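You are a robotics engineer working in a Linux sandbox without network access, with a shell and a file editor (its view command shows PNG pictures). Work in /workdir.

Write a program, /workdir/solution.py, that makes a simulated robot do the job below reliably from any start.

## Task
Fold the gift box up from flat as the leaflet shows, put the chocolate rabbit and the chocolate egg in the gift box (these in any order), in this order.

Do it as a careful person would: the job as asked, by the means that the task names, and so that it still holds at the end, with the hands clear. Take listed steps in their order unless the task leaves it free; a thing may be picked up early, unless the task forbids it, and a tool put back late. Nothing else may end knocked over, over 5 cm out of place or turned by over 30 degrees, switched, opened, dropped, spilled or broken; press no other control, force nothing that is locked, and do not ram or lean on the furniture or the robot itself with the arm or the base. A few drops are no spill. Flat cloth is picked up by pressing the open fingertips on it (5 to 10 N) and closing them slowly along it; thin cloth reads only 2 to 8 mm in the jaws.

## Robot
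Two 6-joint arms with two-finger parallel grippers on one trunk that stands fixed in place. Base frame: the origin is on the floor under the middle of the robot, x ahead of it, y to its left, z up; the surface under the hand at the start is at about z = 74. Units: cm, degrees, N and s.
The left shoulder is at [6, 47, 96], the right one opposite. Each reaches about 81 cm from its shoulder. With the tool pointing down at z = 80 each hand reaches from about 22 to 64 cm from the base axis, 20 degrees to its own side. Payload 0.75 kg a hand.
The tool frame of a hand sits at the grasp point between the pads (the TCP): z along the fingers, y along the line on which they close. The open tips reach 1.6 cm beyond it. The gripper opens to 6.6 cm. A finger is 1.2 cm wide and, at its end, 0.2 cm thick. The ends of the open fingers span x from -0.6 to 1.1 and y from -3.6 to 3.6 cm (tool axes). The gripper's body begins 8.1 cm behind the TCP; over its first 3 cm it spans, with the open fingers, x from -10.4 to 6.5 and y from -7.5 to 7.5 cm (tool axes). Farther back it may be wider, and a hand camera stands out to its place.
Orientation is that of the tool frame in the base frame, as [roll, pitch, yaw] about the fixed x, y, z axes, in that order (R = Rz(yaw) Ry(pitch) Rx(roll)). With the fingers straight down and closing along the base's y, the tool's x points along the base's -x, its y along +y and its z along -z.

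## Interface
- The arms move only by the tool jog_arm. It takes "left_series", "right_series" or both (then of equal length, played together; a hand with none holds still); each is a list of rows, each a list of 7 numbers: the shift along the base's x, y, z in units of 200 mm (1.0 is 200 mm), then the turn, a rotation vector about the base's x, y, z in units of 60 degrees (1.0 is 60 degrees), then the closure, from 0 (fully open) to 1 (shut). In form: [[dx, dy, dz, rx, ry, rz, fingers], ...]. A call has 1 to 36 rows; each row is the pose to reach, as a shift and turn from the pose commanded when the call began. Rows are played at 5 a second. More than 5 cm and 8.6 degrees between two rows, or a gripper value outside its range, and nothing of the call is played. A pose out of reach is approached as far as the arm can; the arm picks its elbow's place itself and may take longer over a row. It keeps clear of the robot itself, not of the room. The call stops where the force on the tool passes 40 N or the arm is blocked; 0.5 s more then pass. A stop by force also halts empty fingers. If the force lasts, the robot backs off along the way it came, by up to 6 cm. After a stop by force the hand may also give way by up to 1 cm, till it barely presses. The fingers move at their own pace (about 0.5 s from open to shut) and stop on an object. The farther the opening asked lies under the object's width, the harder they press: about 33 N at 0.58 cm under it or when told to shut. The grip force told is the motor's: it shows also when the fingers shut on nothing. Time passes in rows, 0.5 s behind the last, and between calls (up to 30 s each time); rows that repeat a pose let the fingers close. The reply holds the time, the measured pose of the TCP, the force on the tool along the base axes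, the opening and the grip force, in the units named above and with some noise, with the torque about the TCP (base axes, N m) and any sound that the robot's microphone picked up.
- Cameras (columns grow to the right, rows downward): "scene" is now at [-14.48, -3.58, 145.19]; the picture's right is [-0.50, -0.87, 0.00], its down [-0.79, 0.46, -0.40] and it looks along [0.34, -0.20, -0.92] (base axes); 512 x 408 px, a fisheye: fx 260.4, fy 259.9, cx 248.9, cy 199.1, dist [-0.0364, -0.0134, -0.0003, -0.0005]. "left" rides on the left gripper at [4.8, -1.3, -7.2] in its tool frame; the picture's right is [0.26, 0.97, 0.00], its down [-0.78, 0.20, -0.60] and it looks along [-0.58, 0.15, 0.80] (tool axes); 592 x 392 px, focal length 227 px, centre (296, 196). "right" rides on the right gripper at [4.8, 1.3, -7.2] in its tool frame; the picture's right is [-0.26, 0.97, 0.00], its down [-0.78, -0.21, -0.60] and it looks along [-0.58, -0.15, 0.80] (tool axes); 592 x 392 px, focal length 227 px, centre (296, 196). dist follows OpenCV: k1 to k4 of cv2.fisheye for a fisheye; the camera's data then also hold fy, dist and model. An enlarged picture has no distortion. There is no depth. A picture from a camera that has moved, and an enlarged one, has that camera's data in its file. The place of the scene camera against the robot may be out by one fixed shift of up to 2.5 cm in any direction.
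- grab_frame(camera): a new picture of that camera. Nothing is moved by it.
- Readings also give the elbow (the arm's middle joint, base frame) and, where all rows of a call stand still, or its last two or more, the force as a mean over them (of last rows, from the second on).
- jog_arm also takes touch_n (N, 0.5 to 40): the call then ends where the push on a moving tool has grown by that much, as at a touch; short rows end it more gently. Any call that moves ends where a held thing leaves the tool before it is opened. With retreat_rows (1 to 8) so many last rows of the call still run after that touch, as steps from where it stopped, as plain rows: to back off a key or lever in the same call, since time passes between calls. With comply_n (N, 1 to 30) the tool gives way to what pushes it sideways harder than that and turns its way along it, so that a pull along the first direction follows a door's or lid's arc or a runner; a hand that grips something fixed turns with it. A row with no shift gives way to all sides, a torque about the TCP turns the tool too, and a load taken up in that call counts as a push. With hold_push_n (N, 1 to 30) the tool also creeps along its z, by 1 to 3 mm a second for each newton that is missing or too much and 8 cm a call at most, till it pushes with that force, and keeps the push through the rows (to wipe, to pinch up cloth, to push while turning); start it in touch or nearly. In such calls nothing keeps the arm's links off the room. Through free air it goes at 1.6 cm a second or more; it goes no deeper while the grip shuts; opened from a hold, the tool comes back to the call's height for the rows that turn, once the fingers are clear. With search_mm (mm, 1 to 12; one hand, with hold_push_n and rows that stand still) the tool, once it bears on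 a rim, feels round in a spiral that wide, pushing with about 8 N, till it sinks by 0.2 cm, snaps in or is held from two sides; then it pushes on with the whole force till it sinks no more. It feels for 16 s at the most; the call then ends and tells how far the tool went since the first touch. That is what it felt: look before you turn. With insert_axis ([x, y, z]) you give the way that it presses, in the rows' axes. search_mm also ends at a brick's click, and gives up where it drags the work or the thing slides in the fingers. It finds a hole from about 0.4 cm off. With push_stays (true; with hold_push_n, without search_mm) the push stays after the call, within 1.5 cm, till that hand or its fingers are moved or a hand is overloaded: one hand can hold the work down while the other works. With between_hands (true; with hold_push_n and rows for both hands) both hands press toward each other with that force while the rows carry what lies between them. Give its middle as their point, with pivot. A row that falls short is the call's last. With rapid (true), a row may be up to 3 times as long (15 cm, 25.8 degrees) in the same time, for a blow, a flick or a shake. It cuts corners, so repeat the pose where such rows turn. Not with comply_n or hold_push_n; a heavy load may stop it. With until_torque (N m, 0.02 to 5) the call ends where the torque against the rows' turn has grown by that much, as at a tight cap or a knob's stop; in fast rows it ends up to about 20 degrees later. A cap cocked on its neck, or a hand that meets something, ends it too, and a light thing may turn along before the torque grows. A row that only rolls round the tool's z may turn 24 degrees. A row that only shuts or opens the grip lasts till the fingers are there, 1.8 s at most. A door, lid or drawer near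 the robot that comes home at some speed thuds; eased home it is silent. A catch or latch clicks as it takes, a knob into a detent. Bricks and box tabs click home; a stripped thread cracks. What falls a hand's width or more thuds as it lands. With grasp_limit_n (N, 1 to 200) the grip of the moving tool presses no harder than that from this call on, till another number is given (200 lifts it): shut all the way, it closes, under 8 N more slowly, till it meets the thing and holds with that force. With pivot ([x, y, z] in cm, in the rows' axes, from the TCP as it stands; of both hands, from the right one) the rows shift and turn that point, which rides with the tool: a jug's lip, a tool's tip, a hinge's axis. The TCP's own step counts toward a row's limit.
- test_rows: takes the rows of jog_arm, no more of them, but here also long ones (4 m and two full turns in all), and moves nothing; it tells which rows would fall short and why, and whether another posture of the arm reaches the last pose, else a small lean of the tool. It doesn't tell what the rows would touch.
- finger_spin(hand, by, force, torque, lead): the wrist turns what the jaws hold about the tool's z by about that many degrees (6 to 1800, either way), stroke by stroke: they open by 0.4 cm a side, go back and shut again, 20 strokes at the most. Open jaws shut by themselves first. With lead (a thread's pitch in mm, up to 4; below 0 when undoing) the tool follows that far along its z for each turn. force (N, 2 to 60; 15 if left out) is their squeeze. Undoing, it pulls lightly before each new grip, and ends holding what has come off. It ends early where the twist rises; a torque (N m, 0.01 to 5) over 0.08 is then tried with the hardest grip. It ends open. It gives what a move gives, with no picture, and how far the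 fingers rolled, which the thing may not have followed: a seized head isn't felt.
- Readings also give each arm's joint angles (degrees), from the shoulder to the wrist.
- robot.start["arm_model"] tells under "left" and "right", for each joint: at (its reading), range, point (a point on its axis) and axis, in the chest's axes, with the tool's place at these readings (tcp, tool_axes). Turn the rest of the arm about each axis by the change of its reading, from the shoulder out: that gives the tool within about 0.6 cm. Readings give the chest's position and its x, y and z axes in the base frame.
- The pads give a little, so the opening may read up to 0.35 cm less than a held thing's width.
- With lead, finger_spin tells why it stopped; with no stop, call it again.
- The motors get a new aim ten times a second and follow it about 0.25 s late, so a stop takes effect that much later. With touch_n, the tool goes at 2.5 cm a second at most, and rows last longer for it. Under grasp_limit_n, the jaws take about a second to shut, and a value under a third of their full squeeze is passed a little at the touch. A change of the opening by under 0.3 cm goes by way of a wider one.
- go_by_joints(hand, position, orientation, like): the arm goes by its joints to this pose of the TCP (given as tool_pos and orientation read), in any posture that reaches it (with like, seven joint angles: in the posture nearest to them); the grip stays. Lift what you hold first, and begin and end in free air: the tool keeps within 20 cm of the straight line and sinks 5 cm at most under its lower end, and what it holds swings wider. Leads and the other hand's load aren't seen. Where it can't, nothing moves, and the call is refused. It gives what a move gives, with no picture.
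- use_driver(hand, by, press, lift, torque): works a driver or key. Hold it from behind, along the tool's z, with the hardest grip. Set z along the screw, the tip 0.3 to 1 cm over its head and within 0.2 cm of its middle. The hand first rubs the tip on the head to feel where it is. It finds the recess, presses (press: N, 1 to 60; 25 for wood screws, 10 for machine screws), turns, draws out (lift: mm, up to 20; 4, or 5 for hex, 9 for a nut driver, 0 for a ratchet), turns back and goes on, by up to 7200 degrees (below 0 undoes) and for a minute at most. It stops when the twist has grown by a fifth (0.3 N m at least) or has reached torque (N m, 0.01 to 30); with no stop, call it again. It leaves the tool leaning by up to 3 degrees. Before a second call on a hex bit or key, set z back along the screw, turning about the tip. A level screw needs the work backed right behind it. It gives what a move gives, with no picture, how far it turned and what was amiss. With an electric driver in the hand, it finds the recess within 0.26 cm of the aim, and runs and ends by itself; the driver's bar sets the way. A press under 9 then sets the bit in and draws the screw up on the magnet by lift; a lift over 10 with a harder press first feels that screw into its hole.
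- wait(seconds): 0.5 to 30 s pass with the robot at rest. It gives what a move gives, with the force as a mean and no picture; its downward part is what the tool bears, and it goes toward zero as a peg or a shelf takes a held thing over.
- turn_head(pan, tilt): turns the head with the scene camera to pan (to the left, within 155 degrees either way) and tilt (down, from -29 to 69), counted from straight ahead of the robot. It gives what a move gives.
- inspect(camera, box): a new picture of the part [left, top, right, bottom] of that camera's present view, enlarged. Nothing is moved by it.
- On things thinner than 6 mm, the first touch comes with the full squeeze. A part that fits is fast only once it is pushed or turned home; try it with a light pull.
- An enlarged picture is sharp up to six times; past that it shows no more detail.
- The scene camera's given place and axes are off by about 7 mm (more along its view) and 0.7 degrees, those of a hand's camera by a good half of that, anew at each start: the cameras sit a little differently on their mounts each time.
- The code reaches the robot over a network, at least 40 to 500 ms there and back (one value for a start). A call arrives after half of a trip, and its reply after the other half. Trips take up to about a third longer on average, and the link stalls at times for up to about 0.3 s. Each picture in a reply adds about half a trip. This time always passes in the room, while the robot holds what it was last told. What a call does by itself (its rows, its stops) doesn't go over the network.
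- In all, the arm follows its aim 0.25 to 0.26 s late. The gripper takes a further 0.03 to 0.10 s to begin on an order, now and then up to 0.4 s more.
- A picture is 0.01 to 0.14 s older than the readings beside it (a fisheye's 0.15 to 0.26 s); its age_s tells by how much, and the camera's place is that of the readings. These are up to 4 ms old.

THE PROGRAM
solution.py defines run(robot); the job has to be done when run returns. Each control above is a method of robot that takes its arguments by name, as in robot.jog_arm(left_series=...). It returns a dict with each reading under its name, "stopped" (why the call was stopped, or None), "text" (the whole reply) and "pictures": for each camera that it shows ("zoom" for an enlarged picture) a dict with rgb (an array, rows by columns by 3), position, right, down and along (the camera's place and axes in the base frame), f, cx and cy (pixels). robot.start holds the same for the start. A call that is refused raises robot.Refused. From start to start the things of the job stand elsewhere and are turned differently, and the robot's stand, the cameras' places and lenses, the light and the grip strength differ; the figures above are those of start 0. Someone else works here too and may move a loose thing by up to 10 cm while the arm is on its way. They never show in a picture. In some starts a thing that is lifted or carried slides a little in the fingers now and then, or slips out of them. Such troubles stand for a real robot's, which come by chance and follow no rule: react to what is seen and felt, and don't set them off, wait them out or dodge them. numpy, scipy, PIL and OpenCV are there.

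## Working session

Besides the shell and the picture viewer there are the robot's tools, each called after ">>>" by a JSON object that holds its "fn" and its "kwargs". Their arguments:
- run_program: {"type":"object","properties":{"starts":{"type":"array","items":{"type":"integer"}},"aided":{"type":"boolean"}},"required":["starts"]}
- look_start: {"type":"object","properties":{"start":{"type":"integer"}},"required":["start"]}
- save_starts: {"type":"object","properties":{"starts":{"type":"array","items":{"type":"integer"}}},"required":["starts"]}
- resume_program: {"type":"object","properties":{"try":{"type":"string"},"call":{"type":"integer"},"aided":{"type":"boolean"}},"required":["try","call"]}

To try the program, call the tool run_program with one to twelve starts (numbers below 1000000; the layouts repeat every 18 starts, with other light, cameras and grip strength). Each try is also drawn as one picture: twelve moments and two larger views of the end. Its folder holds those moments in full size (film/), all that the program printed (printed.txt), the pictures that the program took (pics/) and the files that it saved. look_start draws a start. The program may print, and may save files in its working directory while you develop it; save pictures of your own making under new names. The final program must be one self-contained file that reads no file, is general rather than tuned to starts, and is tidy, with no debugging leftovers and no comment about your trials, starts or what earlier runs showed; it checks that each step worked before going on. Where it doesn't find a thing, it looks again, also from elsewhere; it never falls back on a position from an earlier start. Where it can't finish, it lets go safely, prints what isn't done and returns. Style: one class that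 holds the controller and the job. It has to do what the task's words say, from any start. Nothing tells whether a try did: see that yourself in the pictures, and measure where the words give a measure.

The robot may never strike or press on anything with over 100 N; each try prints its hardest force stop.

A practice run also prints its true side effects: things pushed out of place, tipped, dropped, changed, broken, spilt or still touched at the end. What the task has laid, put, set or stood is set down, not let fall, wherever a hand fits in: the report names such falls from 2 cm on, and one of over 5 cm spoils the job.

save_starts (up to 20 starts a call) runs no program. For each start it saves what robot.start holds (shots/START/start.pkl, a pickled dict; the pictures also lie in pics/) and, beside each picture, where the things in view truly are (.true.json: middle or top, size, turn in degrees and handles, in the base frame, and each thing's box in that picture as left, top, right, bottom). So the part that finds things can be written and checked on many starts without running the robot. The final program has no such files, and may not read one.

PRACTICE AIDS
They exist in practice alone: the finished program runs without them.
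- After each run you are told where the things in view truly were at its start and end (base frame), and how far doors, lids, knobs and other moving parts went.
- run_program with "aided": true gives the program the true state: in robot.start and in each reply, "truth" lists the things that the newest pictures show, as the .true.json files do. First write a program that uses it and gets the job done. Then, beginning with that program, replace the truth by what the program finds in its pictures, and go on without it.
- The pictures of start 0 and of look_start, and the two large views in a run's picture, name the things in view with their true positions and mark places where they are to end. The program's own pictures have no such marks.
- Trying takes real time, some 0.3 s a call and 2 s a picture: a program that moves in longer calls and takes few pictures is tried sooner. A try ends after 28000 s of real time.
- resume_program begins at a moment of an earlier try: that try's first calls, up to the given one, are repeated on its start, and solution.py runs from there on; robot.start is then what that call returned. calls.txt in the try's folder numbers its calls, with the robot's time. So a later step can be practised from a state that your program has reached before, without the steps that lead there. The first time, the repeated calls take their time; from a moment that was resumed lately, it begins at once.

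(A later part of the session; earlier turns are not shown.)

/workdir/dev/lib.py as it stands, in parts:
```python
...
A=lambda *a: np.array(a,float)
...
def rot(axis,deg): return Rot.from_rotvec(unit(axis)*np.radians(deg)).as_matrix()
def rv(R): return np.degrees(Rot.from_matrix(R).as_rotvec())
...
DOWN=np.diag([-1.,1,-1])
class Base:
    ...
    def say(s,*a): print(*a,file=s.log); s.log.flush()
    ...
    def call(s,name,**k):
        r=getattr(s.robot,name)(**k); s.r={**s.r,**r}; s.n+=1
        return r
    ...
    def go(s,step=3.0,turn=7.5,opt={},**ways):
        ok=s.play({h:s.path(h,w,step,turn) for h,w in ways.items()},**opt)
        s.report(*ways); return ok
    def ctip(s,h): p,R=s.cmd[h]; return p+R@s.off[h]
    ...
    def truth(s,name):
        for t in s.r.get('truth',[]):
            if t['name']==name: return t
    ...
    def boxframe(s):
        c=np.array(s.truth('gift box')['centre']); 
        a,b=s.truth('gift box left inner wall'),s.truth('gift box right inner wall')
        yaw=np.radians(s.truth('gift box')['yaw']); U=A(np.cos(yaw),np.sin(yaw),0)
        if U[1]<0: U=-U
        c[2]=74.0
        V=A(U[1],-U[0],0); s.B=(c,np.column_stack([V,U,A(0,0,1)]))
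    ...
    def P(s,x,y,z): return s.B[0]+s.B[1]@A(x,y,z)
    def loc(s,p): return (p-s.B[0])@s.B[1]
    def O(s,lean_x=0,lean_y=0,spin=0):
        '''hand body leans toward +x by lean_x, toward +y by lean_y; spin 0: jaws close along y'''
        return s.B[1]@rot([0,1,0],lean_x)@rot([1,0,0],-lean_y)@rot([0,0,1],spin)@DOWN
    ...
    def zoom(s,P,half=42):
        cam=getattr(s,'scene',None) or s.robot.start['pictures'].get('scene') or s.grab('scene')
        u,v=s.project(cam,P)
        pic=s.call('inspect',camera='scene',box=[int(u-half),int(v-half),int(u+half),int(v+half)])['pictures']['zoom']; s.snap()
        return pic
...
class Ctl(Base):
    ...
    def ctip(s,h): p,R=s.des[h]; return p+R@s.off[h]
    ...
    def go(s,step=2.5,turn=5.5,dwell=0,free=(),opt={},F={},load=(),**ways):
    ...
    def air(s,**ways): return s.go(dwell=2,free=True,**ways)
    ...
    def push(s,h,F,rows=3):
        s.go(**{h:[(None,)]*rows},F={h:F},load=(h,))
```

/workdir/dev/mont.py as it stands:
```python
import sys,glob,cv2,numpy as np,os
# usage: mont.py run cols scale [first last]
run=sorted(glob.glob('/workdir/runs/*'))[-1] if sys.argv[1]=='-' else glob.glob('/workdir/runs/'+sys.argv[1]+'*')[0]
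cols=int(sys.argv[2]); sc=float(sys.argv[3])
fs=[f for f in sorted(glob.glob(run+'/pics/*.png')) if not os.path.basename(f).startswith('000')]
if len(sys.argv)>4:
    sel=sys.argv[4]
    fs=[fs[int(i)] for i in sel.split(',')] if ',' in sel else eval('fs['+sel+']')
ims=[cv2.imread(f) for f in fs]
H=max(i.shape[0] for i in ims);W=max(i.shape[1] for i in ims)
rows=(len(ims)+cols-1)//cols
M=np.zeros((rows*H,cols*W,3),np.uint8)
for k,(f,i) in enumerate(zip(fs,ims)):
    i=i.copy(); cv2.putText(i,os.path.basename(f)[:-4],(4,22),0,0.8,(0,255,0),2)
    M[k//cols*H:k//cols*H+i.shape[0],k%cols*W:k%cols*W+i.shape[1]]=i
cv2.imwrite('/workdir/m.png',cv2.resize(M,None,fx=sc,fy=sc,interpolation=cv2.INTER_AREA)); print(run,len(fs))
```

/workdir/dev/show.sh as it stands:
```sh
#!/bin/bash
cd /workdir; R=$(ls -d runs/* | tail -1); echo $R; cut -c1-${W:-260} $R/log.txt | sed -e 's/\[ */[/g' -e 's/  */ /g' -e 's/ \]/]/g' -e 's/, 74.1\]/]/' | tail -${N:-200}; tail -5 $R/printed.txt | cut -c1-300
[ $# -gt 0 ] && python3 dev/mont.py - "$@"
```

```bash
cd /workdir; cat > dev/e6.py <<'E'
def run(robot):
    s=Ctl(robot,('019',23)); P=s.P; O=s.O; z0=0.1; Y=2.5
    s.air(left=[(P(-12,Y,1.5),)])
    s.go(step=.5,left=[(P(-12,Y,0.2),)],right=[(None,)],F={'right':(-3,0,-15)})
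    s.go(step=.5,left=[(P(-10.7,Y,0.2),)],F={'left':(8,0,0)})
    def tip(th):
        t=np.radians(th); c,n=np.cos(t),np.sin(t)
        return P(-6.0-4.85*c,Y,4.85*n-0.5) if th<80 else P(-6.0-4.0*c-0.15,Y,4.0*n+0.2)
    for th in (15,22,30,40,50,60):
        s.go(step=0.5,left=[(tip(th),)],F={'left':(8 if th<35 else 4,0,1 if th<35 else 0)})
        if s.truth('gift box front wall')['now']<11: return
    s.go(step=0.7,left=[(P(-11.5,Y,2),)],F={'left':(0,0,0)})
    s.go(step=0.7,left=[(tip(t),) for t in (40,50,60,70,80,90)],F={'left':(3,0,0)})
    s.zoom(P(-4,0,2))
    s.go(step=0.7,left=[(P(-11.5,Y,2.5),)],F={'left':(0,0,0)})
    s.go(step=0.7,left=[(tip(t),) for t in (60,70,80,90,100,110)],F={'left':(3,0,0)})
    s.go(step=0.7,left=[(P(-11,Y,3),)],F={'left':(0,0,0)})
    s.zoom(P(-4,0,2))
E
cat dev/lib.py dev/e6.py > solution.py
```

```text
(no output)
```

>>> {"fn": "resume_program", "kwargs": {"try": "019_start0", "call": 23, "aided": true}}

```text
start 0: the program ran to its end; ended at 63 s after 17 calls; force stops 0; side effects: favour is still touched; picture: runs/020_start0/film.png
truly, at the start (base frame, cm): gift box middle [39.7, -4.1, 74.1], turned -96.0 degrees; chocolate rabbit middle [58.6, 19.6, 77.9], turned 77.0 degrees; gift box inside top [40.1, -4.1, 74.3], turned -96.0 degrees; chocolate egg middle [34.7, -43.0, 75.5], turned 110.0 degrees; gift box left front ear middle [32.5, 8.4, 74.1], turned to 0.0 degrees (shut 90.0, open 0.0); gift box left wall top middle [41.2, 10.3, 74.1], turned to 0.0 degrees (shut 90.0, open 0.0); gift box left outer wall middle [40.9, 7.6, 74.1], turned to 0.0 degrees (shut 90.0, open 0.0); gift box left inner wall middle [41.5, 13.0, 74.1], turned to 0.0 degrees (shut 90.0, open 0.0); gift box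 right inner wall middle [37.8, -21.1, 74.1], turned to 0.0 degrees (shut 90.0, open 0.0); gift box right wall top middle [38.1, -18.5, 74.1], turned to 0.0 degrees (shut 90.0, open 0.0); gift box front wall middle [31.1, -3.2, 74.1], turned to 0.0 degrees (shut 90.0, open 0.0); gift box right back ear middle [46.8, -16.6, 74.1], turned to 0.0 degrees (shut 90.0, open 0.0); gift box left back ear middle [49.3, 6.7, 74.1], turned to 0.0 degrees (shut 90.0, open 0.0); gift box right outer wall middle [38.4, -15.7, 74.1], turned to 0.0 degrees (shut 90.0, open 0.0); gift box right front ear middle [30.0, -14.8, 74.1], turned to 0.0 degrees (shut 90.0, open 0.0); gift box back wall middle [48.2, -5.0, 74.1], turned to -0.0 degrees (shut 90.0, open 0.0)
truly, at the end (base frame, cm): gift box middle [39.8, -4.2, 74.1], turned -96.0 degrees; chocolate rabbit middle [58.6, 19.6, 77.9], turned 77.0 degrees; gift box inside top [40.2, -4.3, 74.3], turned -96.0 degrees; chocolate egg middle [34.7, -43.0, 75.5], turned 110.0 degrees; gift box front wall middle [31.4, -3.3, 75.0], turned to 20.5 degrees (shut 90.0, open 0.0); gift box left front ear middle [32.8, 8.3, 74.9], turned to 0.0 degrees (shut 90.0, open 0.0); gift box back wall middle [48.3, -5.1, 74.1], turned to 0.0 degrees (shut 90.0, open 0.0); gift box right outer wall middle [38.5, -15.9, 74.1], turned to 0.0 degrees (shut 90.0, open 0.0); gift box left outer wall middle [41.0, 7.5, 74.1], turned to 0.0 degrees (shut 90.0, open 0.0); gift box right front ear middle [30.3, -15.0, 74.9], turned to 0.0 degrees (shut 90.0, open 0.0); gift box right wall top middle [38.3, -18.6, 74.2], turned to -0.0 degrees (shut 90.0, open 0.0); gift box right back ear middle [46.9, -16.7, 74.2], turned to 0.0 degrees (shut 90.0, open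 0.0); gift box left wall top middle [41.3, 10.2, 74.2], turned to -0.0 degrees (shut 90.0, open 0.0); gift box right inner wall middle [38.0, -21.3, 74.2], turned to -0.0 degrees (shut 90.0, open 0.0); gift box left back ear middle [49.4, 6.5, 74.2], turned to 0.0 degrees (shut 90.0, open 0.0); gift box left inner wall middle [41.6, 12.9, 74.2], turned to -0.0 degrees (shut 90.0, open 0.0)
truly, parts that move: gift box left front ear turns from 90 (shut) to 0 (open) degrees: 0 at the start, 0 to 0 on the way, 0 at the end; gift box left wall top turns from 90 (shut) to 0 (open) degrees: 0 at the start, 0 to 0 on the way, -0 at the end; gift box left outer wall turns from 90 (shut) to 0 (open) degrees: 0 at the start, 0 to 0 on the way, 0 at the end; gift box left inner wall turns from 90 (shut) to 0 (open) degrees: 0 at the start, 0 to 0 on the way, -0 at the end; gift box right inner wall turns from 90 (shut) to 0 (open) degrees: 0 at the start, 0 to 0 on the way, -0 at the end; gift box right wall top turns from 90 (shut) to 0 (open) degrees: 0 at the start, 0 to 0 on the way, -0 at the end; gift box front wall turns from 90 (shut) to 0 (open) degrees: 0 at the start, 0 to 45.1 on the way, 20.5 at the end; gift box right back ear turns from 90 (shut) to 0 (open) degrees: 0 at the start, 0 to 0 on the way, 0 at the end
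```

```bash
cd /workdir; dev/show.sh 2 1
```

```text
runs/020_start0
#24 t34.7 l [-12.28 2.54 1.09] e[-0.28 0.04 -0.41] F[10. -14. -10.] w6.63 box[39.8, -4.2]-96.0,0 FW=10
#25 t36.2 l [-11.98 2.52 0.16] e[0.02 0.02 -0.04] F[-9. 8. 8.] w6.63 r [-0.31 -0.52 0.55] e[0.19 -0.02 0.25] F[5. 2. 23.] w0.0 box[39.8, -4.2]-96.0,0 FW=10
#26 t37.9 l [-10.67 2.54 0.12] e[0.03 0.04 -0.08] F[-25. 18. 10.] w6.63 box[39.8, -4.2]-96.0,0 FW=8
#27 t39.2 l [-10.62 2.56 0.42] e[0.06 0.06 -0.33] F[-7. -2. -9.] w6.63 box[39.8, -4.2]-96.0,0 FW=11
#28 t40.5 l [-10.51 2.53 0.94] e[-0.01 0.03 -0.38] F[-13. 4. -10.] w6.63 box[39.8, -4.2]-96.0,0 FW=18
#29 t41.9 l [-10.31 2.54 1.44] e[-0.11 0.04 -0.49] F[-12. 4. -10.] w6.63 box[39.8, -4.2]-96.0,0 FW=24
#30 t43.2 l [-10.19 2.56 1.77] e[-0.47 0.06 -0.84] F[-8. -1. -12.] w6.63 box[39.8, -4.2]-96.0,0 FW=29
#31 t44.5 l [-9.93 2.56 2.25] e[-0.81 0.06 -0.96] F[-9. 0. -13.] w6.63 box[39.8, -4.2]-96.0,0 FW=35
#32 t45.8 l [-9.39 2.52 2.86] e[-0.97 0.02 -0.84] F[-16. 6. -4.] w6.63 box[39.8, -4.2]-96.0,0 FW=45
#33 t48.0 l [-11.65 2.72 1.64] e[-0.15 0.22 -0.36] F[12. -13. -9.] w6.63 box[39.8, -4.2]-96.0,0 FW=21
#34 t51.4 l [-5.56 2.81 4.35] e[0.59 0.31 0.15] F[-13. 13. 3.] w6.63 box[39.8, -4.2]-96.0,0 FW=21
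#37 t55.5 l [-11.59 2.8 2.04] e[-0.09 0.3 -0.46] F[13. -13. -9.] w6.63 box[39.8, -4.2]-96.0,0 FW=21
#38 t59.0 l [-4.11 2.91 4.12] e[0.68 0.41 0.16] F[-15. 12. 3.] w6.63 box[39.8, -4.2]-96.0,0 FW=20
#39 t61.8 l [-11.07 2.73 2.63] e[-0.07 0.23 -0.37] F[11. -13. -9.] w6.63 box[39.8, -4.2]-96.0,0 FW=20
/workdir/runs/020_start0 3
```

```bash
cd /workdir; cat > dev/e6.py <<'E'
def run(robot):
    s=Ctl(robot,('020',33)); P=s.P; O=s.O; z0=0.1; Y=2.5
    def tip(th):
        t=np.radians(th); c,n=np.cos(t),np.sin(t)
        return P(-6.0-4.85*c,Y,4.85*n-0.9) if th<80 else P(-6.0-3.8*c-0.15,Y,3.8*n+0.2)
    def arc(a,b):
        s.go(step=0.7,left=[(tip(t),) for t in np.arange(a,b+1,10)],F={'left':(7,0,0)}); s.go(left=[(None,)]*2)
        s.go(step=0.7,left=[(tip(a)-s.B[1][:,0]*1,)],F={'left':(0,0,0)})
    s.go(step=0.7,left=[(P(-11.3,Y,0.7),)])
    s.go(step=0.7,left=[(tip(20),)],F={'left':(7,0,1)})
    arc(30,70); arc(40,90); arc(60,110); s.zoom(P(-4,0,2)); arc(70,130); s.zoom(P(-4,0,2))
E
cat dev/lib.py dev/e6.py > solution.py
```

```text
(no output)
```

>>> {"fn": "resume_program", "kwargs": {"try": "020_start0", "call": 33, "aided": true}}

```text
start 0: the program ran to its end; ended at 80 s after 17 calls; force stops 0; side effects: favour is still touched; favour front is still touched; picture: runs/021_start0/film.png
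truly, at the start (base frame, cm): gift box middle [39.7, -4.1, 74.1], turned -96.0 degrees; chocolate rabbit middle [58.6, 19.6, 77.9], turned 77.0 degrees; gift box inside top [40.1, -4.1, 74.3], turned -96.0 degrees; chocolate egg middle [34.7, -43.0, 75.5], turned 110.0 degrees; gift box left front ear middle [32.5, 8.4, 74.1], turned to 0.0 degrees (shut 90.0, open 0.0); gift box left wall top middle [41.2, 10.3, 74.1], turned to 0.0 degrees (shut 90.0, open 0.0); gift box left outer wall middle [40.9, 7.6, 74.1], turned to 0.0 degrees (shut 90.0, open 0.0); gift box left inner wall middle [41.5, 13.0, 74.1], turned to 0.0 degrees (shut 90.0, open 0.0); gift box right inner wall middle [37.8, -21.1, 74.1], turned to 0.0 degrees (shut 90.0, open 0.0); gift box right wall top middle [38.1, -18.5, 74.1], turned to 0.0 degrees (shut 90.0, open 0.0); gift box front wall middle [31.1, -3.2, 74.1], turned to 0.0 degrees (shut 90.0, open 0.0); gift box right back ear middle [46.8, -16.6, 74.1], turned to 0.0 degrees (shut 90.0, open 0.0); gift box left back ear middle [49.3, 6.7, 74.1], turned to 0.0 degrees (shut 90.0, open 0.0); gift box right outer wall middle [38.4, -15.7, 74.1], turned to 0.0 degrees (shut 90.0, open 0.0); gift box right front ear middle [30.0, -14.8, 74.1], turned to 0.0 degrees (shut 90.0, open 0.0); gift box back wall middle [48.2, -5.0, 74.1], turned to -0.0 degrees (shut 90.0, open 0.0)
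truly, at the end (base frame, cm): gift box middle [39.8, -4.2, 74.1], turned -96.0 degrees; chocolate rabbit middle [58.6, 19.6, 77.9], turned 77.0 degrees; gift box inside top [40.2, -4.3, 74.3], turned -96.0 degrees; chocolate egg middle [34.7, -43.0, 75.5], turned 110.0 degrees; gift box front wall middle [32.0, -3.4, 75.9], turned to 46.5 degrees (shut 90.0, open 0.0); gift box back wall middle [48.3, -5.1, 74.1], turned to 0.0 degrees (shut 90.0, open 0.0); gift box left front ear middle [33.4, 8.2, 75.8], turned to 0.0 degrees (shut 90.0, open 0.0); gift box right outer wall middle [38.5, -15.9, 74.1], turned to 0.0 degrees (shut 90.0, open 0.0); gift box left outer wall middle [41.0, 7.5, 74.1], turned to 0.0 degrees (shut 90.0, open 0.0); gift box right front ear middle [30.9, -15.0, 75.8], turned to 0.0 degrees (shut 90.0, open 0.0); gift box right wall top middle [38.2, -18.6, 74.2], turned to -0.0 degrees (shut 90.0, open 0.0); gift box right back ear middle [46.9, -16.7, 74.2], turned to 0.0 degrees (shut 90.0, open 0.0); gift box left wall top middle [41.3, 10.2, 74.2], turned to -0.0 degrees (shut 90.0, open 0.0); gift box right inner wall middle [38.0, -21.3, 74.2], turned to -0.0 degrees (shut 90.0, open 0.0); gift box left back ear middle [49.4, 6.5, 74.2], turned to 0.0 degrees (shut 90.0, open 0.0); gift box left inner wall middle [41.6, 12.9, 74.2], turned to -0.0 degrees (shut 90.0, open 0.0)
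truly, parts that move: gift box left front ear turns from 90 (shut) to 0 (open) degrees: 0 at the start, 0 to 0 on the way, 0 at the end; gift box left wall top turns from 90 (shut) to 0 (open) degrees: 0 at the start, 0 to 0 on the way, -0 at the end; gift box left outer wall turns from 90 (shut) to 0 (open) degrees: 0 at the start, 0 to 0 on the way, 0 at the end; gift box left inner wall turns from 90 (shut) to 0 (open) degrees: 0 at the start, 0 to 0 on the way, -0 at the end; gift box right inner wall turns from 90 (shut) to 0 (open) degrees: 0 at the start, 0 to 0 on the way, -0 at the end; gift box right wall top turns from 90 (shut) to 0 (open) degrees: 0 at the start, 0 to 0 on the way, -0 at the end; gift box front wall turns from 90 (shut) to 0 (open) degrees: 0 at the start, 0 to 119.4 on the way, 46.5 at the end; gift box right back ear turns from 90 (shut) to 0 (open) degrees: 0 at the start, 0 to 0 on the way, 0 at the end
```

```bash
cd /workdir; dev/show.sh 2 1
```

```text
runs/021_start0
#34 t48.9 l [-11.24 2.68 0.68] e[0.06 0.18 -0.02] F[-10. 10. 8.] w6.63 box[39.8, -4.2]-96.0,0 FW=20
#35 t50.2 l [-10.27 2.58 0.98] e[0.29 0.08 0.22] F[-21. 15. 7.] w6.63 box[39.8, -4.2]-96.0,0 FW=23
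#36 t53.3 l [-7.15 2.6 3.73] e[0.51 0.1 0.07] F[-17. 9. 3.] w6.63 box[39.8, -4.2]-96.0,0 FW=76
#37 t54.6 l [-7.07 2.57 3.74] e[0.59 0.07 0.08] F[-16. 9. 4.] w6.63 box[39.8, -4.2]-96.0,0 FW=77
#38 t56.7 l [-11.26 2.8 1.15] e[-0.06 0.3 -0.38] F[12. -12. -9.] w6.63 box[39.8, -4.2]-96.0,0 FW=39
#39 t60.2 l [-5.76 2.66 3.88] e[0.39 0.16 -0.12] F[-21. 14. 2.] w6.63 box[39.8, -4.2]-96.0,0 FW=97
#40 t61.5 l [-5.65 2.65 3.92] e[0.5 0.15 -0.08] F[-19. 13. 2.] w6.63 box[39.8, -4.2]-96.0,0 FW=98
#41 t64.1 l [-10.83 2.75 1.79] e[-0.11 0.25 -0.43] F[14. -14. -10.] w6.63 box[39.8, -4.2]-96.0,0 FW=52
#42 t67.3 l [-4.16 2.6 4.04] e[0.7 0.1 0.27] F[-19. 11. 5.] w6.63 box[39.8, -4.2]-96.0,0 FW=119
#43 t68.6 l [-4.05 2.58 4.07] e[0.8 0.08 0.3] F[-17. 11. 4.] w6.63 box[39.8, -4.2]-96.0,0 FW=119
#44 t71.0 l [-9.52 2.7 2.88] e[-0.09 0.2 -0.42] F[14. -14. -8.] w6.63 box[39.8, -4.2]-96.0,0 FW=64
#47 t75.2 l [-2.36 2.98 3.77] e[1.35 0.48 0.66] F[-15. 13. 4.] w6.63 box[39.8, -4.2]-96.0,0 FW=81
#48 t76.5 l [-2.28 3.02 3.73] e[1.43 0.52 0.62] F[-14. 11. 3.] w6.63 box[39.8, -4.2]-96.0,0 FW=66
#49 t79.2 l [-8.53 2.72 3.36] e[0.13 0.22 -0.3] F[14. -13. -8.] w6.62 box[39.8, -4.2]-96.0,0 FW=46
/workdir/runs/021_start0 3
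```

```bash
cd /workdir
cat > dev/e6.py <<'E'
def run(robot):
    s=Ctl(robot,('021',44)); P=s.P; O=s.O; Y=2.5
    s.go(right=[(None,)]*2,F={'right':(0,0,0)}); s.air(right=[(P(-0.5,-0.5,2),),(P(3,-2,2),)])
    s.go(step=.5,right=[(P(3,-2,0.3),)]); s.push('right',(0,0,-8)); s.push('right',(0,0,-16))
    s.go(left=[(P(-14,Y,3),)]); s.off['left']=A(0.6,0,1.6); s.go(left=[(None,None,1)]*3)
    def tip(th,r=3.0):
        t=np.radians(th); c,n=np.cos(t),np.sin(t)
        return P(-6.15-r*c-0.35*n,Y,r*n+0.15-0.2*c)
    def arc(a,b,hold=0):
        s.go(step=0.7,left=[(tip(t),) for t in np.arange(a,b+1,10)],F={'left':(3,0,-3 if b>120 else 0)}); s.go(left=[(None,)]*2)
        if hold: s.call('wait',seconds=hold)
        s.zoom(P(-4,0,2))
        s.go(step=0.7,left=[(tip(t),) for t in np.arange(b,39,-10)]+[(P(-11,Y,2.5),)],F={'left':(0,0,0)})
    s.go(left=[(P(-11,Y,2.5),O(-15,30,-90))])
    arc(50,110,15); arc(50,130); arc(50,150)
E
cat dev/lib.py dev/e6.py > solution.py
```

```text
(no output)
```

>>> {"fn": "resume_program", "kwargs": {"try": "021_start0", "call": 44, "aided": true}}

```text
start 0: the program ran to its end; ended at 127 s after 22 calls; force stops 0; side effects: favour is still touched; picture: runs/022_start0/film.png
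truly, at the start (base frame, cm): gift box middle [39.7, -4.1, 74.1], turned -96.0 degrees; chocolate rabbit middle [58.6, 19.6, 77.9], turned 77.0 degrees; gift box inside top [40.1, -4.1, 74.3], turned -96.0 degrees; chocolate egg middle [34.7, -43.0, 75.5], turned 110.0 degrees; gift box left front ear middle [32.5, 8.4, 74.1], turned to 0.0 degrees (shut 90.0, open 0.0); gift box left wall top middle [41.2, 10.3, 74.1], turned to 0.0 degrees (shut 90.0, open 0.0); gift box left outer wall middle [40.9, 7.6, 74.1], turned to 0.0 degrees (shut 90.0, open 0.0); gift box left inner wall middle [41.5, 13.0, 74.1], turned to 0.0 degrees (shut 90.0, open 0.0); gift box right inner wall middle [37.8, -21.1, 74.1], turned to 0.0 degrees (shut 90.0, open 0.0); gift box right wall top middle [38.1, -18.5, 74.1], turned to 0.0 degrees (shut 90.0, open 0.0); gift box front wall middle [31.1, -3.2, 74.1], turned to 0.0 degrees (shut 90.0, open 0.0); gift box right back ear middle [46.8, -16.6, 74.1], turned to 0.0 degrees (shut 90.0, open 0.0); gift box left back ear middle [49.3, 6.7, 74.1], turned to 0.0 degrees (shut 90.0, open 0.0); gift box right outer wall middle [38.4, -15.7, 74.1], turned to 0.0 degrees (shut 90.0, open 0.0); gift box right front ear middle [30.0, -14.8, 74.1], turned to 0.0 degrees (shut 90.0, open 0.0); gift box back wall middle [48.2, -5.0, 74.1], turned to -0.0 degrees (shut 90.0, open 0.0)
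truly, at the end (base frame, cm): gift box middle [39.8, -4.3, 74.1], turned -96.0 degrees; chocolate rabbit middle [58.6, 19.6, 77.9], turned 77.0 degrees; gift box inside top [40.2, -4.3, 74.3], turned -96.0 degrees; chocolate egg middle [34.7, -43.0, 75.5], turned 110.0 degrees; gift box front wall middle [33.3, -3.6, 76.5], turned to 80.6 degrees (shut 90.0, open 0.0); gift box back wall middle [48.3, -5.2, 74.1], turned to 0.0 degrees (shut 90.0, open 0.0); gift box right outer wall middle [38.5, -16.0, 74.1], turned to 0.0 degrees (shut 90.0, open 0.0); gift box left front ear middle [34.5, 8.0, 76.4], turned to -2.2 degrees (shut 90.0, open 0.0); gift box right back ear middle [46.9, -16.8, 74.1], turned to 0.0 degrees (shut 90.0, open 0.0); gift box right wall top middle [38.3, -18.7, 74.2], turned to -0.0 degrees (shut 90.0, open 0.0); gift box right front ear middle [32.0, -15.2, 76.4], turned to -2.2 degrees (shut 90.0, open 0.0); gift box left outer wall middle [41.1, 7.4, 74.2], turned to 0.0 degrees (shut 90.0, open 0.0); gift box right inner wall middle [38.0, -21.4, 74.2], turned to -0.0 degrees (shut 90.0, open 0.0); gift box left back ear middle [49.4, 6.4, 74.2], turned to 0.0 degrees (shut 90.0, open 0.0); gift box left wall top middle [41.4, 10.1, 74.2], turned to -0.0 degrees (shut 90.0, open 0.0); gift box left inner wall middle [41.6, 12.8, 74.2], turned to -0.0 degrees (shut 90.0, open 0.0)
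truly, parts that move: gift box left front ear turns from 90 (shut) to 0 (open) degrees: 0 at the start, -14.5 to 0 on the way, -2.2 at the end; gift box left wall top turns from 90 (shut) to 0 (open) degrees: 0 at the start, 0 to 0 on the way, -0 at the end; gift box left outer wall turns from 90 (shut) to 0 (open) degrees: 0 at the start, 0 to 0 on the way, 0 at the end; gift box left inner wall turns from 90 (shut) to 0 (open) degrees: 0 at the start, 0 to 0 on the way, -0 at the end; gift box right inner wall turns from 90 (shut) to 0 (open) degrees: 0 at the start, 0 to 0 on the way, -0 at the end; gift box right wall top turns from 90 (shut) to 0 (open) degrees: 0 at the start, 0 to 0 on the way, -0 at the end; gift box front wall turns from 90 (shut) to 0 (open) degrees: 0 at the start, 0 to 141.5 on the way, 80.6 at the end; gift box right back ear turns from 90 (shut) to 0 (open) degrees: 0 at the start, 0 to 0 on the way, 0 at the end
```

```bash
cd /workdir; dev/show.sh 3 0.8
```

```text
runs/022_start0
#45 t71.5 r [-0.32 -0.55 0.57] e[0.18 -0.05 0.27] F[2. 1. 7.] w0.0 box[39.8, -4.2]-96.0,0 FW=64
#46 t73.4 r [3.01 -2.12 2.06] e[0.01 -0.12 0.06] F[-15. -12. 5.] w0.0 box[39.7, -4.3]-96.0,0 FW=64
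#47 t75.2 r [3.24 -1.93 0.66] e[0.24 0.07 0.36] F[-13. -10. 8.] w0.0 box[39.8, -4.3]-96.0,0 FW=64
#48 t76.7 r [3.25 -1.92 0.58] e[0.25 0.08 0.28] F[6. 5. 16.] w0.0 box[39.8, -4.3]-96.0,0 FW=64
#49 t78.2 r [3.26 -1.93 0.55] e[0.26 0.07 0.25] F[0. 0. 23.] w0.0 box[39.8, -4.3]-96.0,0 FW=64
#50 t79.6 l [-14.12 2.84 2.56] e[-0.12 0.34 -0.44] F[10. -13. -8.] w6.63 box[39.8, -4.3]-96.0,0 FW=64
#51 t81.5 l [-10.9 2.85 3.22] e[-0.15 0.35 -0.36] F[6. -9. -10.] w0.0 box[39.8, -4.3]-96.0,0 FW=50
#52 t82.6 l [-10.99 2.75 2.23] e[0.01 0.25 -0.27] F[3. -1. 5.] w0.0 box[39.8, -4.3]-96.0,0 FW=50
#53 t85.7 l [-5.39 2.49 3.23] e[0.06 -0.01 0.2] F[-13. 10. 8.] w0.0 box[39.8, -4.3]-96.0,0 FW=107
#54 t87.0 l [-5.35 2.48 3.22] e[0.1 -0.02 0.19] F[-11. 9. 8.] w0.0 box[39.8, -4.3]-96.0,0 FW=108
#58 t107.7 l [-11.04 2.79 1.95] e[-0.04 0.29 -0.55] F[10. -12. -10.] w0.0 box[39.8, -4.3]-96.0,0 FW=64
#59 t111.0 l [-4.83 2.54 2.33] e[-0.34 0.04 -0.25] F[-17. 11. 8.] w0.0 box[39.8, -4.3]-96.0,0 FW=126
#60 t112.3 l [-4.78 2.51 2.34] e[-0.29 0.01 -0.24] F[-15. 10. 8.] w0.0 box[39.8, -4.3]-96.0,0 FW=126
#62 t116.8 l [-11.03 2.79 2.1] e[-0.03 0.29 -0.4] F[10. -12. -11.] w0.0 box[39.8, -4.3]-96.0,0 FW=72
#63 t120.6 l [-4.31 2.41 1.92] e[-0.59 -0.09 0.09] F[-23. 17. 17.] w0.0 box[39.8, -4.3]-96.0,0 FW=139 LFE=-6 RFE=-6
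#64 t121.9 l [-4.24 2.41 1.86] e[-0.52 -0.09 0.03] F[-20. 14. 15.] w0.0 box[39.8, -4.3]-96.0,0 FW=141 LFE=-14 RFE=-14
#66 t126.8 l [-11.02 2.79 2.02] e[-0.02 0.29 -0.48] F[11. -11. -11.] w0.0 box[39.8, -4.3]-96.0,0 FW=81 LFE=-2 RFE=-2
/workdir/runs/022_start0 4
```

```bash
cd /workdir
cat > dev/top.py <<'E'
import pickle,json,glob,numpy as np,cv2,sys
def proj(cam,P):
    d=P-np.array(cam['position']); x,y,z=d@np.array(cam['right']),d@np.array(cam['down']),d@np.array(cam['along'])
    r=np.hypot(x,y); th=np.arctan2(r,z); k=cam['dist']; td=th*(1+k[0]*th**2+k[1]*th**4+k[2]*th**6+k[3]*th**8)
    return cam['cx']+cam['f']*td*x/r,cam['cy']+cam['fy']*td*y/r
S=3.6; ims=[]
for n in range(18):
    st=pickle.load(open(f'shots/{n}/start.pkl','rb')); cam=st['pictures']['scene']
    X,Y=np.meshgrid(80-np.arange(int(70*S))/S,55-np.arange(int(110*S))/S,indexing='ij')
    u,v=proj(cam,np.dstack([X,Y,np.full_like(X,74)]))
    im=cv2.remap(cam['rgb'][:,:,::-1].copy(),u.astype('f4'),v.astype('f4'),cv2.INTER_CUBIC)
    px=lambda x,y:(int((55-y)*S),int((80-x)*S))
    T={t['name']:t for t in json.load(open(glob.glob(f'shots/{n}/pics/*scene.true.json')[0]))['things']}
    for x in (20,30,40,50,60): cv2.line(im,px(x,55),px(x,52),(0,255,0),1); cv2.putText(im,str(x),px(x,51),0,.35,(0,255,0))
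    cv2.rectangle(im,px(36+11,19.4),px(36-11,-19.4),(0,0,255),1)
    o=f'{n}'
    for k in ('gift box','chocolate rabbit','chocolate egg'):
        if k in T: cv2.circle(im,px(*T[k]['centre'][:2]),3,(255,0,255),-1); o+=f" {T[k]['centre'][:2]} {T[k]['yaw']}"
    print(o); cv2.putText(im,str(n),(30,20),0,.7,(0,255,0),2); ims.append(im)
ims+=[ims[0]*0]*2
cv2.imwrite('m.png',np.vstack([np.hstack(ims[i:i+4]) for i in range(0,20,4)]))
E
python3 dev/top.py
```

```text
0 [39.7, -4.1] -96.0 [58.6, 19.6] 77.0 [34.7, -43.0] 110.0
1 [39.6, 1.8] 60.0 [37.4, 25.4] 37.0 [33.3, -31.7] 71.0
2 [33.8, 4.1] 114.0 [46.3, 24.8] -32.0 [31.7, -37.2] -152.0
3 [45.9, 3.8] -70.0 [54.0, 38.2] -67.0 [36.2, -21.5] -137.0
4 [32.4, -12.6] -84.0 [29.6, 19.2] 104.0 [32.8, -35.3] -23.0
5 [41.2, -9.0] 87.0 [46.2, 23.3] 114.0 [31.0, -27.6] 93.0
6 [45.7, -3.2] -76.0 [53.3, 25.8] 38.0 [43.3, -30.4] -151.0
7 [37.8, 1.4] -105.0 [35.1, 25.2] 94.0 [36.0, -30.3] -23.0
8 [36.4, -4.1] 53.0 [59.9, 17.3] -30.0 [49.3, -38.0] -99.0
9 [39.5, -16.0] 85.0 [39.0, 18.4] 144.0 [59.6, -42.6] -170.0
10 [38.2, -5.5] -82.0 [43.1, 25.9] 82.0 [37.1, -33.2] 15.0
11 [36.3, -4.0] 93.0 [30.2, 28.7] -92.0 [33.7, -31.8] -149.0
12 [31.0, -7.8] 45.0 [37.8, 23.1] -14.0 [22.0, -33.0] -137.0
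13 [38.3, -1.2] -69.0 [45.8, 30.7] -167.0 [47.4, -25.8] 107.0
14 [43.8, -4.4] 83.0 [27.4, 16.7] 79.0 [37.5, -36.8] -167.0
15 [39.2, -5.1] -104.0 [32.7, 19.0] 143.0 [31.1, -34.5] 109.0
16 [30.4, -0.4] -113.0 [38.9, 23.1] -56.0 [47.8, -29.1] 99.0
17 [36.3, 0.4] -71.0 [39.2, 32.3] 11.0 [33.7, -41.1] 172.0
```

View /workdir/m.png

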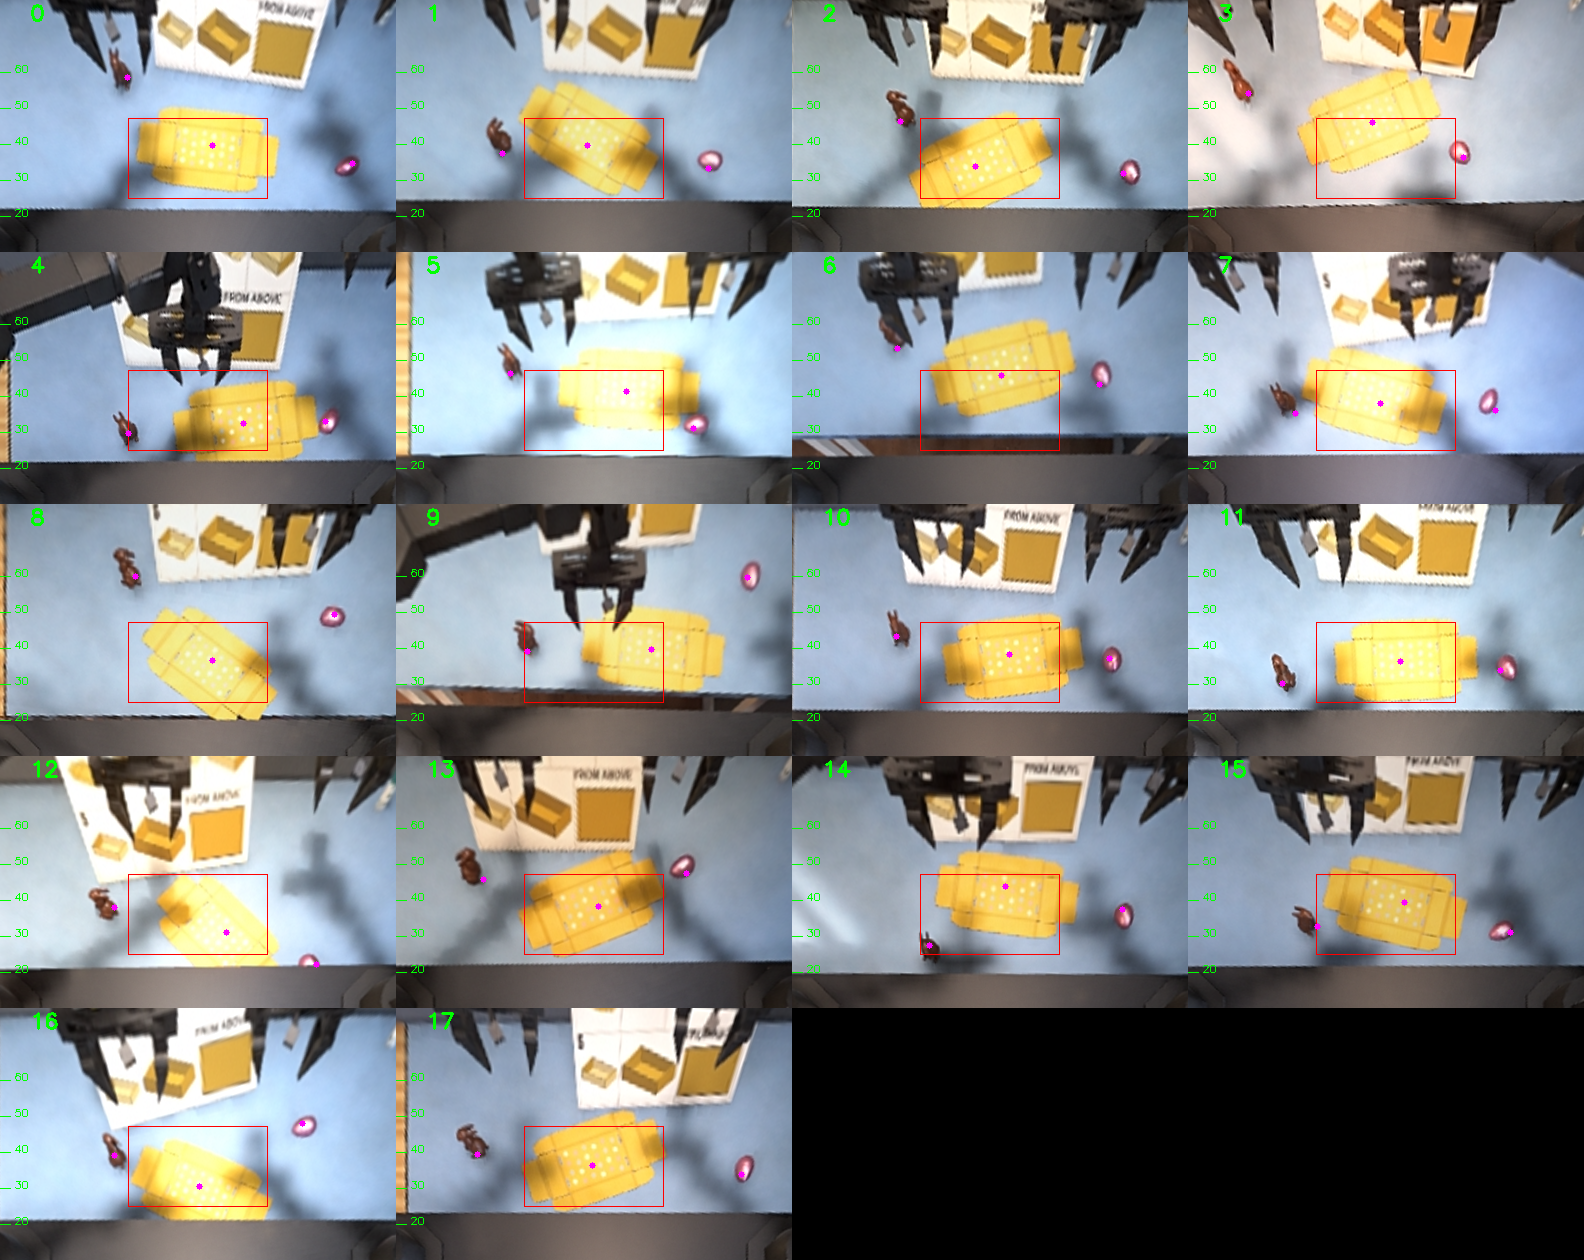

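```bash
cd /workdir
cat > dev/sk.py <<'E'
HAND={1:'left',-1:'right'}
class Sk(Ctl):
    def drag(s,c,yaw=0):
        s.boxframe(); P=s.P; O=s.O
        for h in s.off: s.off[h]=A(0,0,1.6)
        R={k:rot([1,0,0],-20*k)@DOWN for k in HAND}
        s.air(**{HAND[k]:[(P(0,11.7*k,10),R[k],1),(P(0,11.7*k,1.5),)] for k in HAND})
        s.go(step=.5,**{HAND[k]:[(P(0,11.7*k,0.3),)] for k in HAND})
        s.go(**{h:[(None,)]*3 for h in s.off},F={h:(0,0,-8) for h in s.off},load=('left','right'))
        c0,R0=s.B; a=rv(rot([0,0,1],yaw)@R0.T)[2]; c=A(*c,74); n=int(max(np.linalg.norm(c-c0),abs(a)*0.2)/1.0)+1
        s.go(**{HAND[k]:[(c0+(c-c0)*t+rot([0,0,1],a*t)@R0@A(0,11.7*k,0.3),) for t in np.linspace(0,1,n+1)[1:]] for k in HAND},dwell=2)
        s.go(**{h:[(None,)]*2 for h in s.off},F={h:(0,0,0) for h in s.off})
        s.go(**{h:[(s.ctip(h)+A(0,0,4),)] for h in s.off})
        s.boxframe()
    def hold(s,h,x,y,R,F=17):
        s.off[h]=A(0,0,1.6); P=s.P
        s.air(**{h:[(P(x,y,7),R,1),(P(x,y,1.5),)]})
        s.go(step=.5,**{h:[(P(x,y,0.3),)]}); s.push(h,(0,0,-8)); s.push(h,(0,0,-F))
    def unhold(s,h,z=8):
        s.go(**{h:[(None,)]*2},F={h:(0,0,0)}); s.go(**{h:[(s.ctip(h)+A(0,0,z),)]})
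    def wall(s,e):
        P=s.P; O=s.O; Y=2.2
        s.off['left']=A(0.6,3.3*e,1.6); R=O(11*e,30,-90)
        s.air(left=[(P(12.2*e,Y+2,8),R,0),(P(12.2*e,Y,4),)])
        s.hold('right',-0.7*e,-0.3,O(5,-25,0))
        def edge(th,z0): t=np.radians(th); return P(e*(5.85+4.85*np.cos(t)),Y,z0+4.85*np.sin(t))
        for k,(N,top) in enumerate(((14,30),(10,48),(10,48))):
            s.air(left=[(P(12.2*e,Y,1.5),)])
            s.go(step=.5,left=[(P(12.2*e,Y,-0.1),)]); z0=s.loc(s.tip('left'))[2]
            s.go(step=.5,left=[(P(10.7*e,Y,z0-0.1),)],F={'left':(-3*e,0,-2)})
            s.go(left=[(None,)]*3,right=[(None,)]*3,F={'left':(-N*e,0,-1),'right':(0.4*N*e,0,-16)})
            s.go(step=1,left=[(edge(t,z0+0.4),) for t in (0,2)],F={'left':(-N*e,0,2)})
            s.go(step=1,left=[(edge(t,z0+0.4),) for t in np.arange(5,top+1,3)],F={'left':(-N*e,0,0 if k==0 else -2)},dwell=1)
            t=s.loc(s.tip('left')); s.say('   radius',np.hypot(e*t[0]-6.15,t[2]))
            s.go(step=1,left=[(P(12.2*e,Y,t[2]-0.5),)],right=[(None,)],F={'left':(0,0,0),'right':(0,0,-16)})
            if k and np.hypot(e*t[0]-6.15,t[2])>4: break
        def face(th,r=3.1):
            t=np.radians(th); c,n=np.cos(t),np.sin(t); return P(e*(6.15+r*c+0.2*n),Y,0.15+r*n-0.2*c)
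        s.go(step=1,left=[(P(11.8*e,Y,0.7),)])
        s.go(step=1,left=[(P(10.6*e,Y,0.7),)],F={'left':(-5*e,0,0)})
        s.go(step=0.7,left=[(P(e*(6+4.85*np.cos(t)),Y,4.85*np.sin(t)-d),) for t,d in zip(np.radians((30,40,50,60,70)),(1.1,1.2,1.3,1.4,1.5))],F={'left':(-4*e,0,0)})
        s.go(step=0.7,left=[(face(t),) for t in range(90,141,10)],F={'left':(-3*e,0,-3)},dwell=3)
        s.zoom(P(0,0,2))
        s.go(step=1,left=[(face(t),) for t in range(130,79,-10)]+[(P(9*e,Y,3.5),)],F={'left':(0,0,0)})
        s.go(left=[(P(9*e,Y+2,8),)])
        s.unhold('right',3)
E
cat > dev/e7.py <<'E'
def run(robot):
    s=Sk(robot)
    s.drag((36.5,0)); s.wall(1); s.boxframe(); s.wall(-1); s.zoom(s.P(0,0,2))
E
cat dev/lib.py dev/sk.py dev/e7.py > solution.py
```

```text
(no output)
```

>>> {"fn": "run_program", "kwargs": {"starts": [0], "aided": true}}

```text
start 0: the program ran to its end; ended at 139 s after 70 calls; force stops 1, the hardest at 40 N; side effects: none; picture: runs/023_start0/film.png
truly, at the start (base frame, cm): gift box middle [39.7, -4.1, 74.1], turned -96.0 degrees; chocolate rabbit middle [58.6, 19.6, 77.9], turned 77.0 degrees; gift box inside top [40.1, -4.1, 74.3], turned -96.0 degrees; chocolate egg middle [34.7, -43.0, 75.5], turned 110.0 degrees; gift box left front ear middle [32.5, 8.4, 74.1], turned to 0.0 degrees (shut 90.0, open 0.0); gift box left wall top middle [41.2, 10.3, 74.1], turned to 0.0 degrees (shut 90.0, open 0.0); gift box left outer wall middle [40.9, 7.6, 74.1], turned to 0.0 degrees (shut 90.0, open 0.0); gift box left inner wall middle [41.5, 13.0, 74.1], turned to 0.0 degrees (shut 90.0, open 0.0); gift box right inner wall middle [37.8, -21.1, 74.1], turned to 0.0 degrees (shut 90.0, open 0.0); gift box right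 wall top middle [38.1, -18.5, 74.1], turned to 0.0 degrees (shut 90.0, open 0.0); gift box front wall middle [31.1, -3.2, 74.1], turned to 0.0 degrees (shut 90.0, open 0.0); gift box right back ear middle [46.8, -16.6, 74.1], turned to 0.0 degrees (shut 90.0, open 0.0); gift box left back ear middle [49.3, 6.7, 74.1], turned to 0.0 degrees (shut 90.0, open 0.0); gift box right outer wall middle [38.4, -15.7, 74.1], turned to 0.0 degrees (shut 90.0, open 0.0); gift box right front ear middle [30.0, -14.8, 74.1], turned to 0.0 degrees (shut 90.0, open 0.0); gift box back wall middle [48.2, -5.0, 74.1], turned to -0.0 degrees (shut 90.0, open 0.0)
truly, at the end (base frame, cm): gift box middle [34.5, -0.9, 74.1], turned -87.0 degrees; chocolate rabbit middle [58.6, 19.6, 77.9], turned 77.0 degrees; gift box inside top [34.9, -0.9, 74.3], turned -87.0 degrees; chocolate egg middle [34.7, -43.0, 75.5], turned 110.0 degrees; gift box back wall middle [43.0, -0.4, 74.2], turned to 0.2 degrees (shut 90.0, open 0.0); gift box front wall middle [25.9, -1.4, 74.2], turned to 0.2 degrees (shut 90.0, open 0.0); gift box right outer wall middle [35.1, -12.7, 74.2], turned to 0.6 degrees (shut 90.0, open 0.0); gift box left outer wall middle [33.8, 10.8, 74.2], turned to 0.1 degrees (shut 90.0, open 0.0); gift box right back ear middle [43.5, -12.1, 74.2], turned to 0.9 degrees (shut 90.0, open 0.0); gift box right wall top middle [35.3, -15.4, 74.2], turned to 0.6 degrees (shut 90.0, open 0.0); gift box right front ear middle [26.7, -13.1, 74.2], turned to 0.0 degrees (shut 90.0, open 0.0); gift box left back ear middle [42.2, 11.2, 74.2], turned to 0.6 degrees (shut 90.0, open 0.0); gift box left front ear middle [25.4, 10.2, 74.2], turned to 0.5 degrees (shut 90.0, open 0.0);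 gift box left wall top middle [33.6, 13.5, 74.2], turned to 0.2 degrees (shut 90.0, open 0.0); gift box right inner wall middle [35.5, -18.1, 74.3], turned to -0.0 degrees (shut 90.0, open 0.0); gift box left inner wall middle [33.5, 16.2, 74.2], turned to -0.0 degrees (shut 90.0, open 0.0)
truly, parts that move: gift box left front ear turns from 90 (shut) to 0 (open) degrees: 0 at the start, 0 to 0.6 on the way, 0.5 at the end; gift box left wall top turns from 90 (shut) to 0 (open) degrees: 0 at the start, 0 to 0.3 on the way, 0.2 at the end; gift box left outer wall turns from 90 (shut) to 0 (open) degrees: 0 at the start, 0 to 0.8 on the way, 0.1 at the end; gift box left inner wall turns from 90 (shut) to 0 (open) degrees: 0 at the start, 0 to 0 on the way, -0 at the end; gift box right inner wall turns from 90 (shut) to 0 (open) degrees: 0 at the start, 0 to 0 on the way, -0 at the end; gift box right wall top turns from 90 (shut) to 0 (open) degrees: 0 at the start, 0 to 0.9 on the way, 0.6 at the end; gift box front wall turns from 90 (shut) to 0 (open) degrees: 0 at the start, 0 to 0.3 on the way, 0.2 at the end; gift box right back ear turns from 90 (shut) to 0 (open) degrees: 0 at the start, 0 to 0.9 on the way, 0.9 at the end
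```

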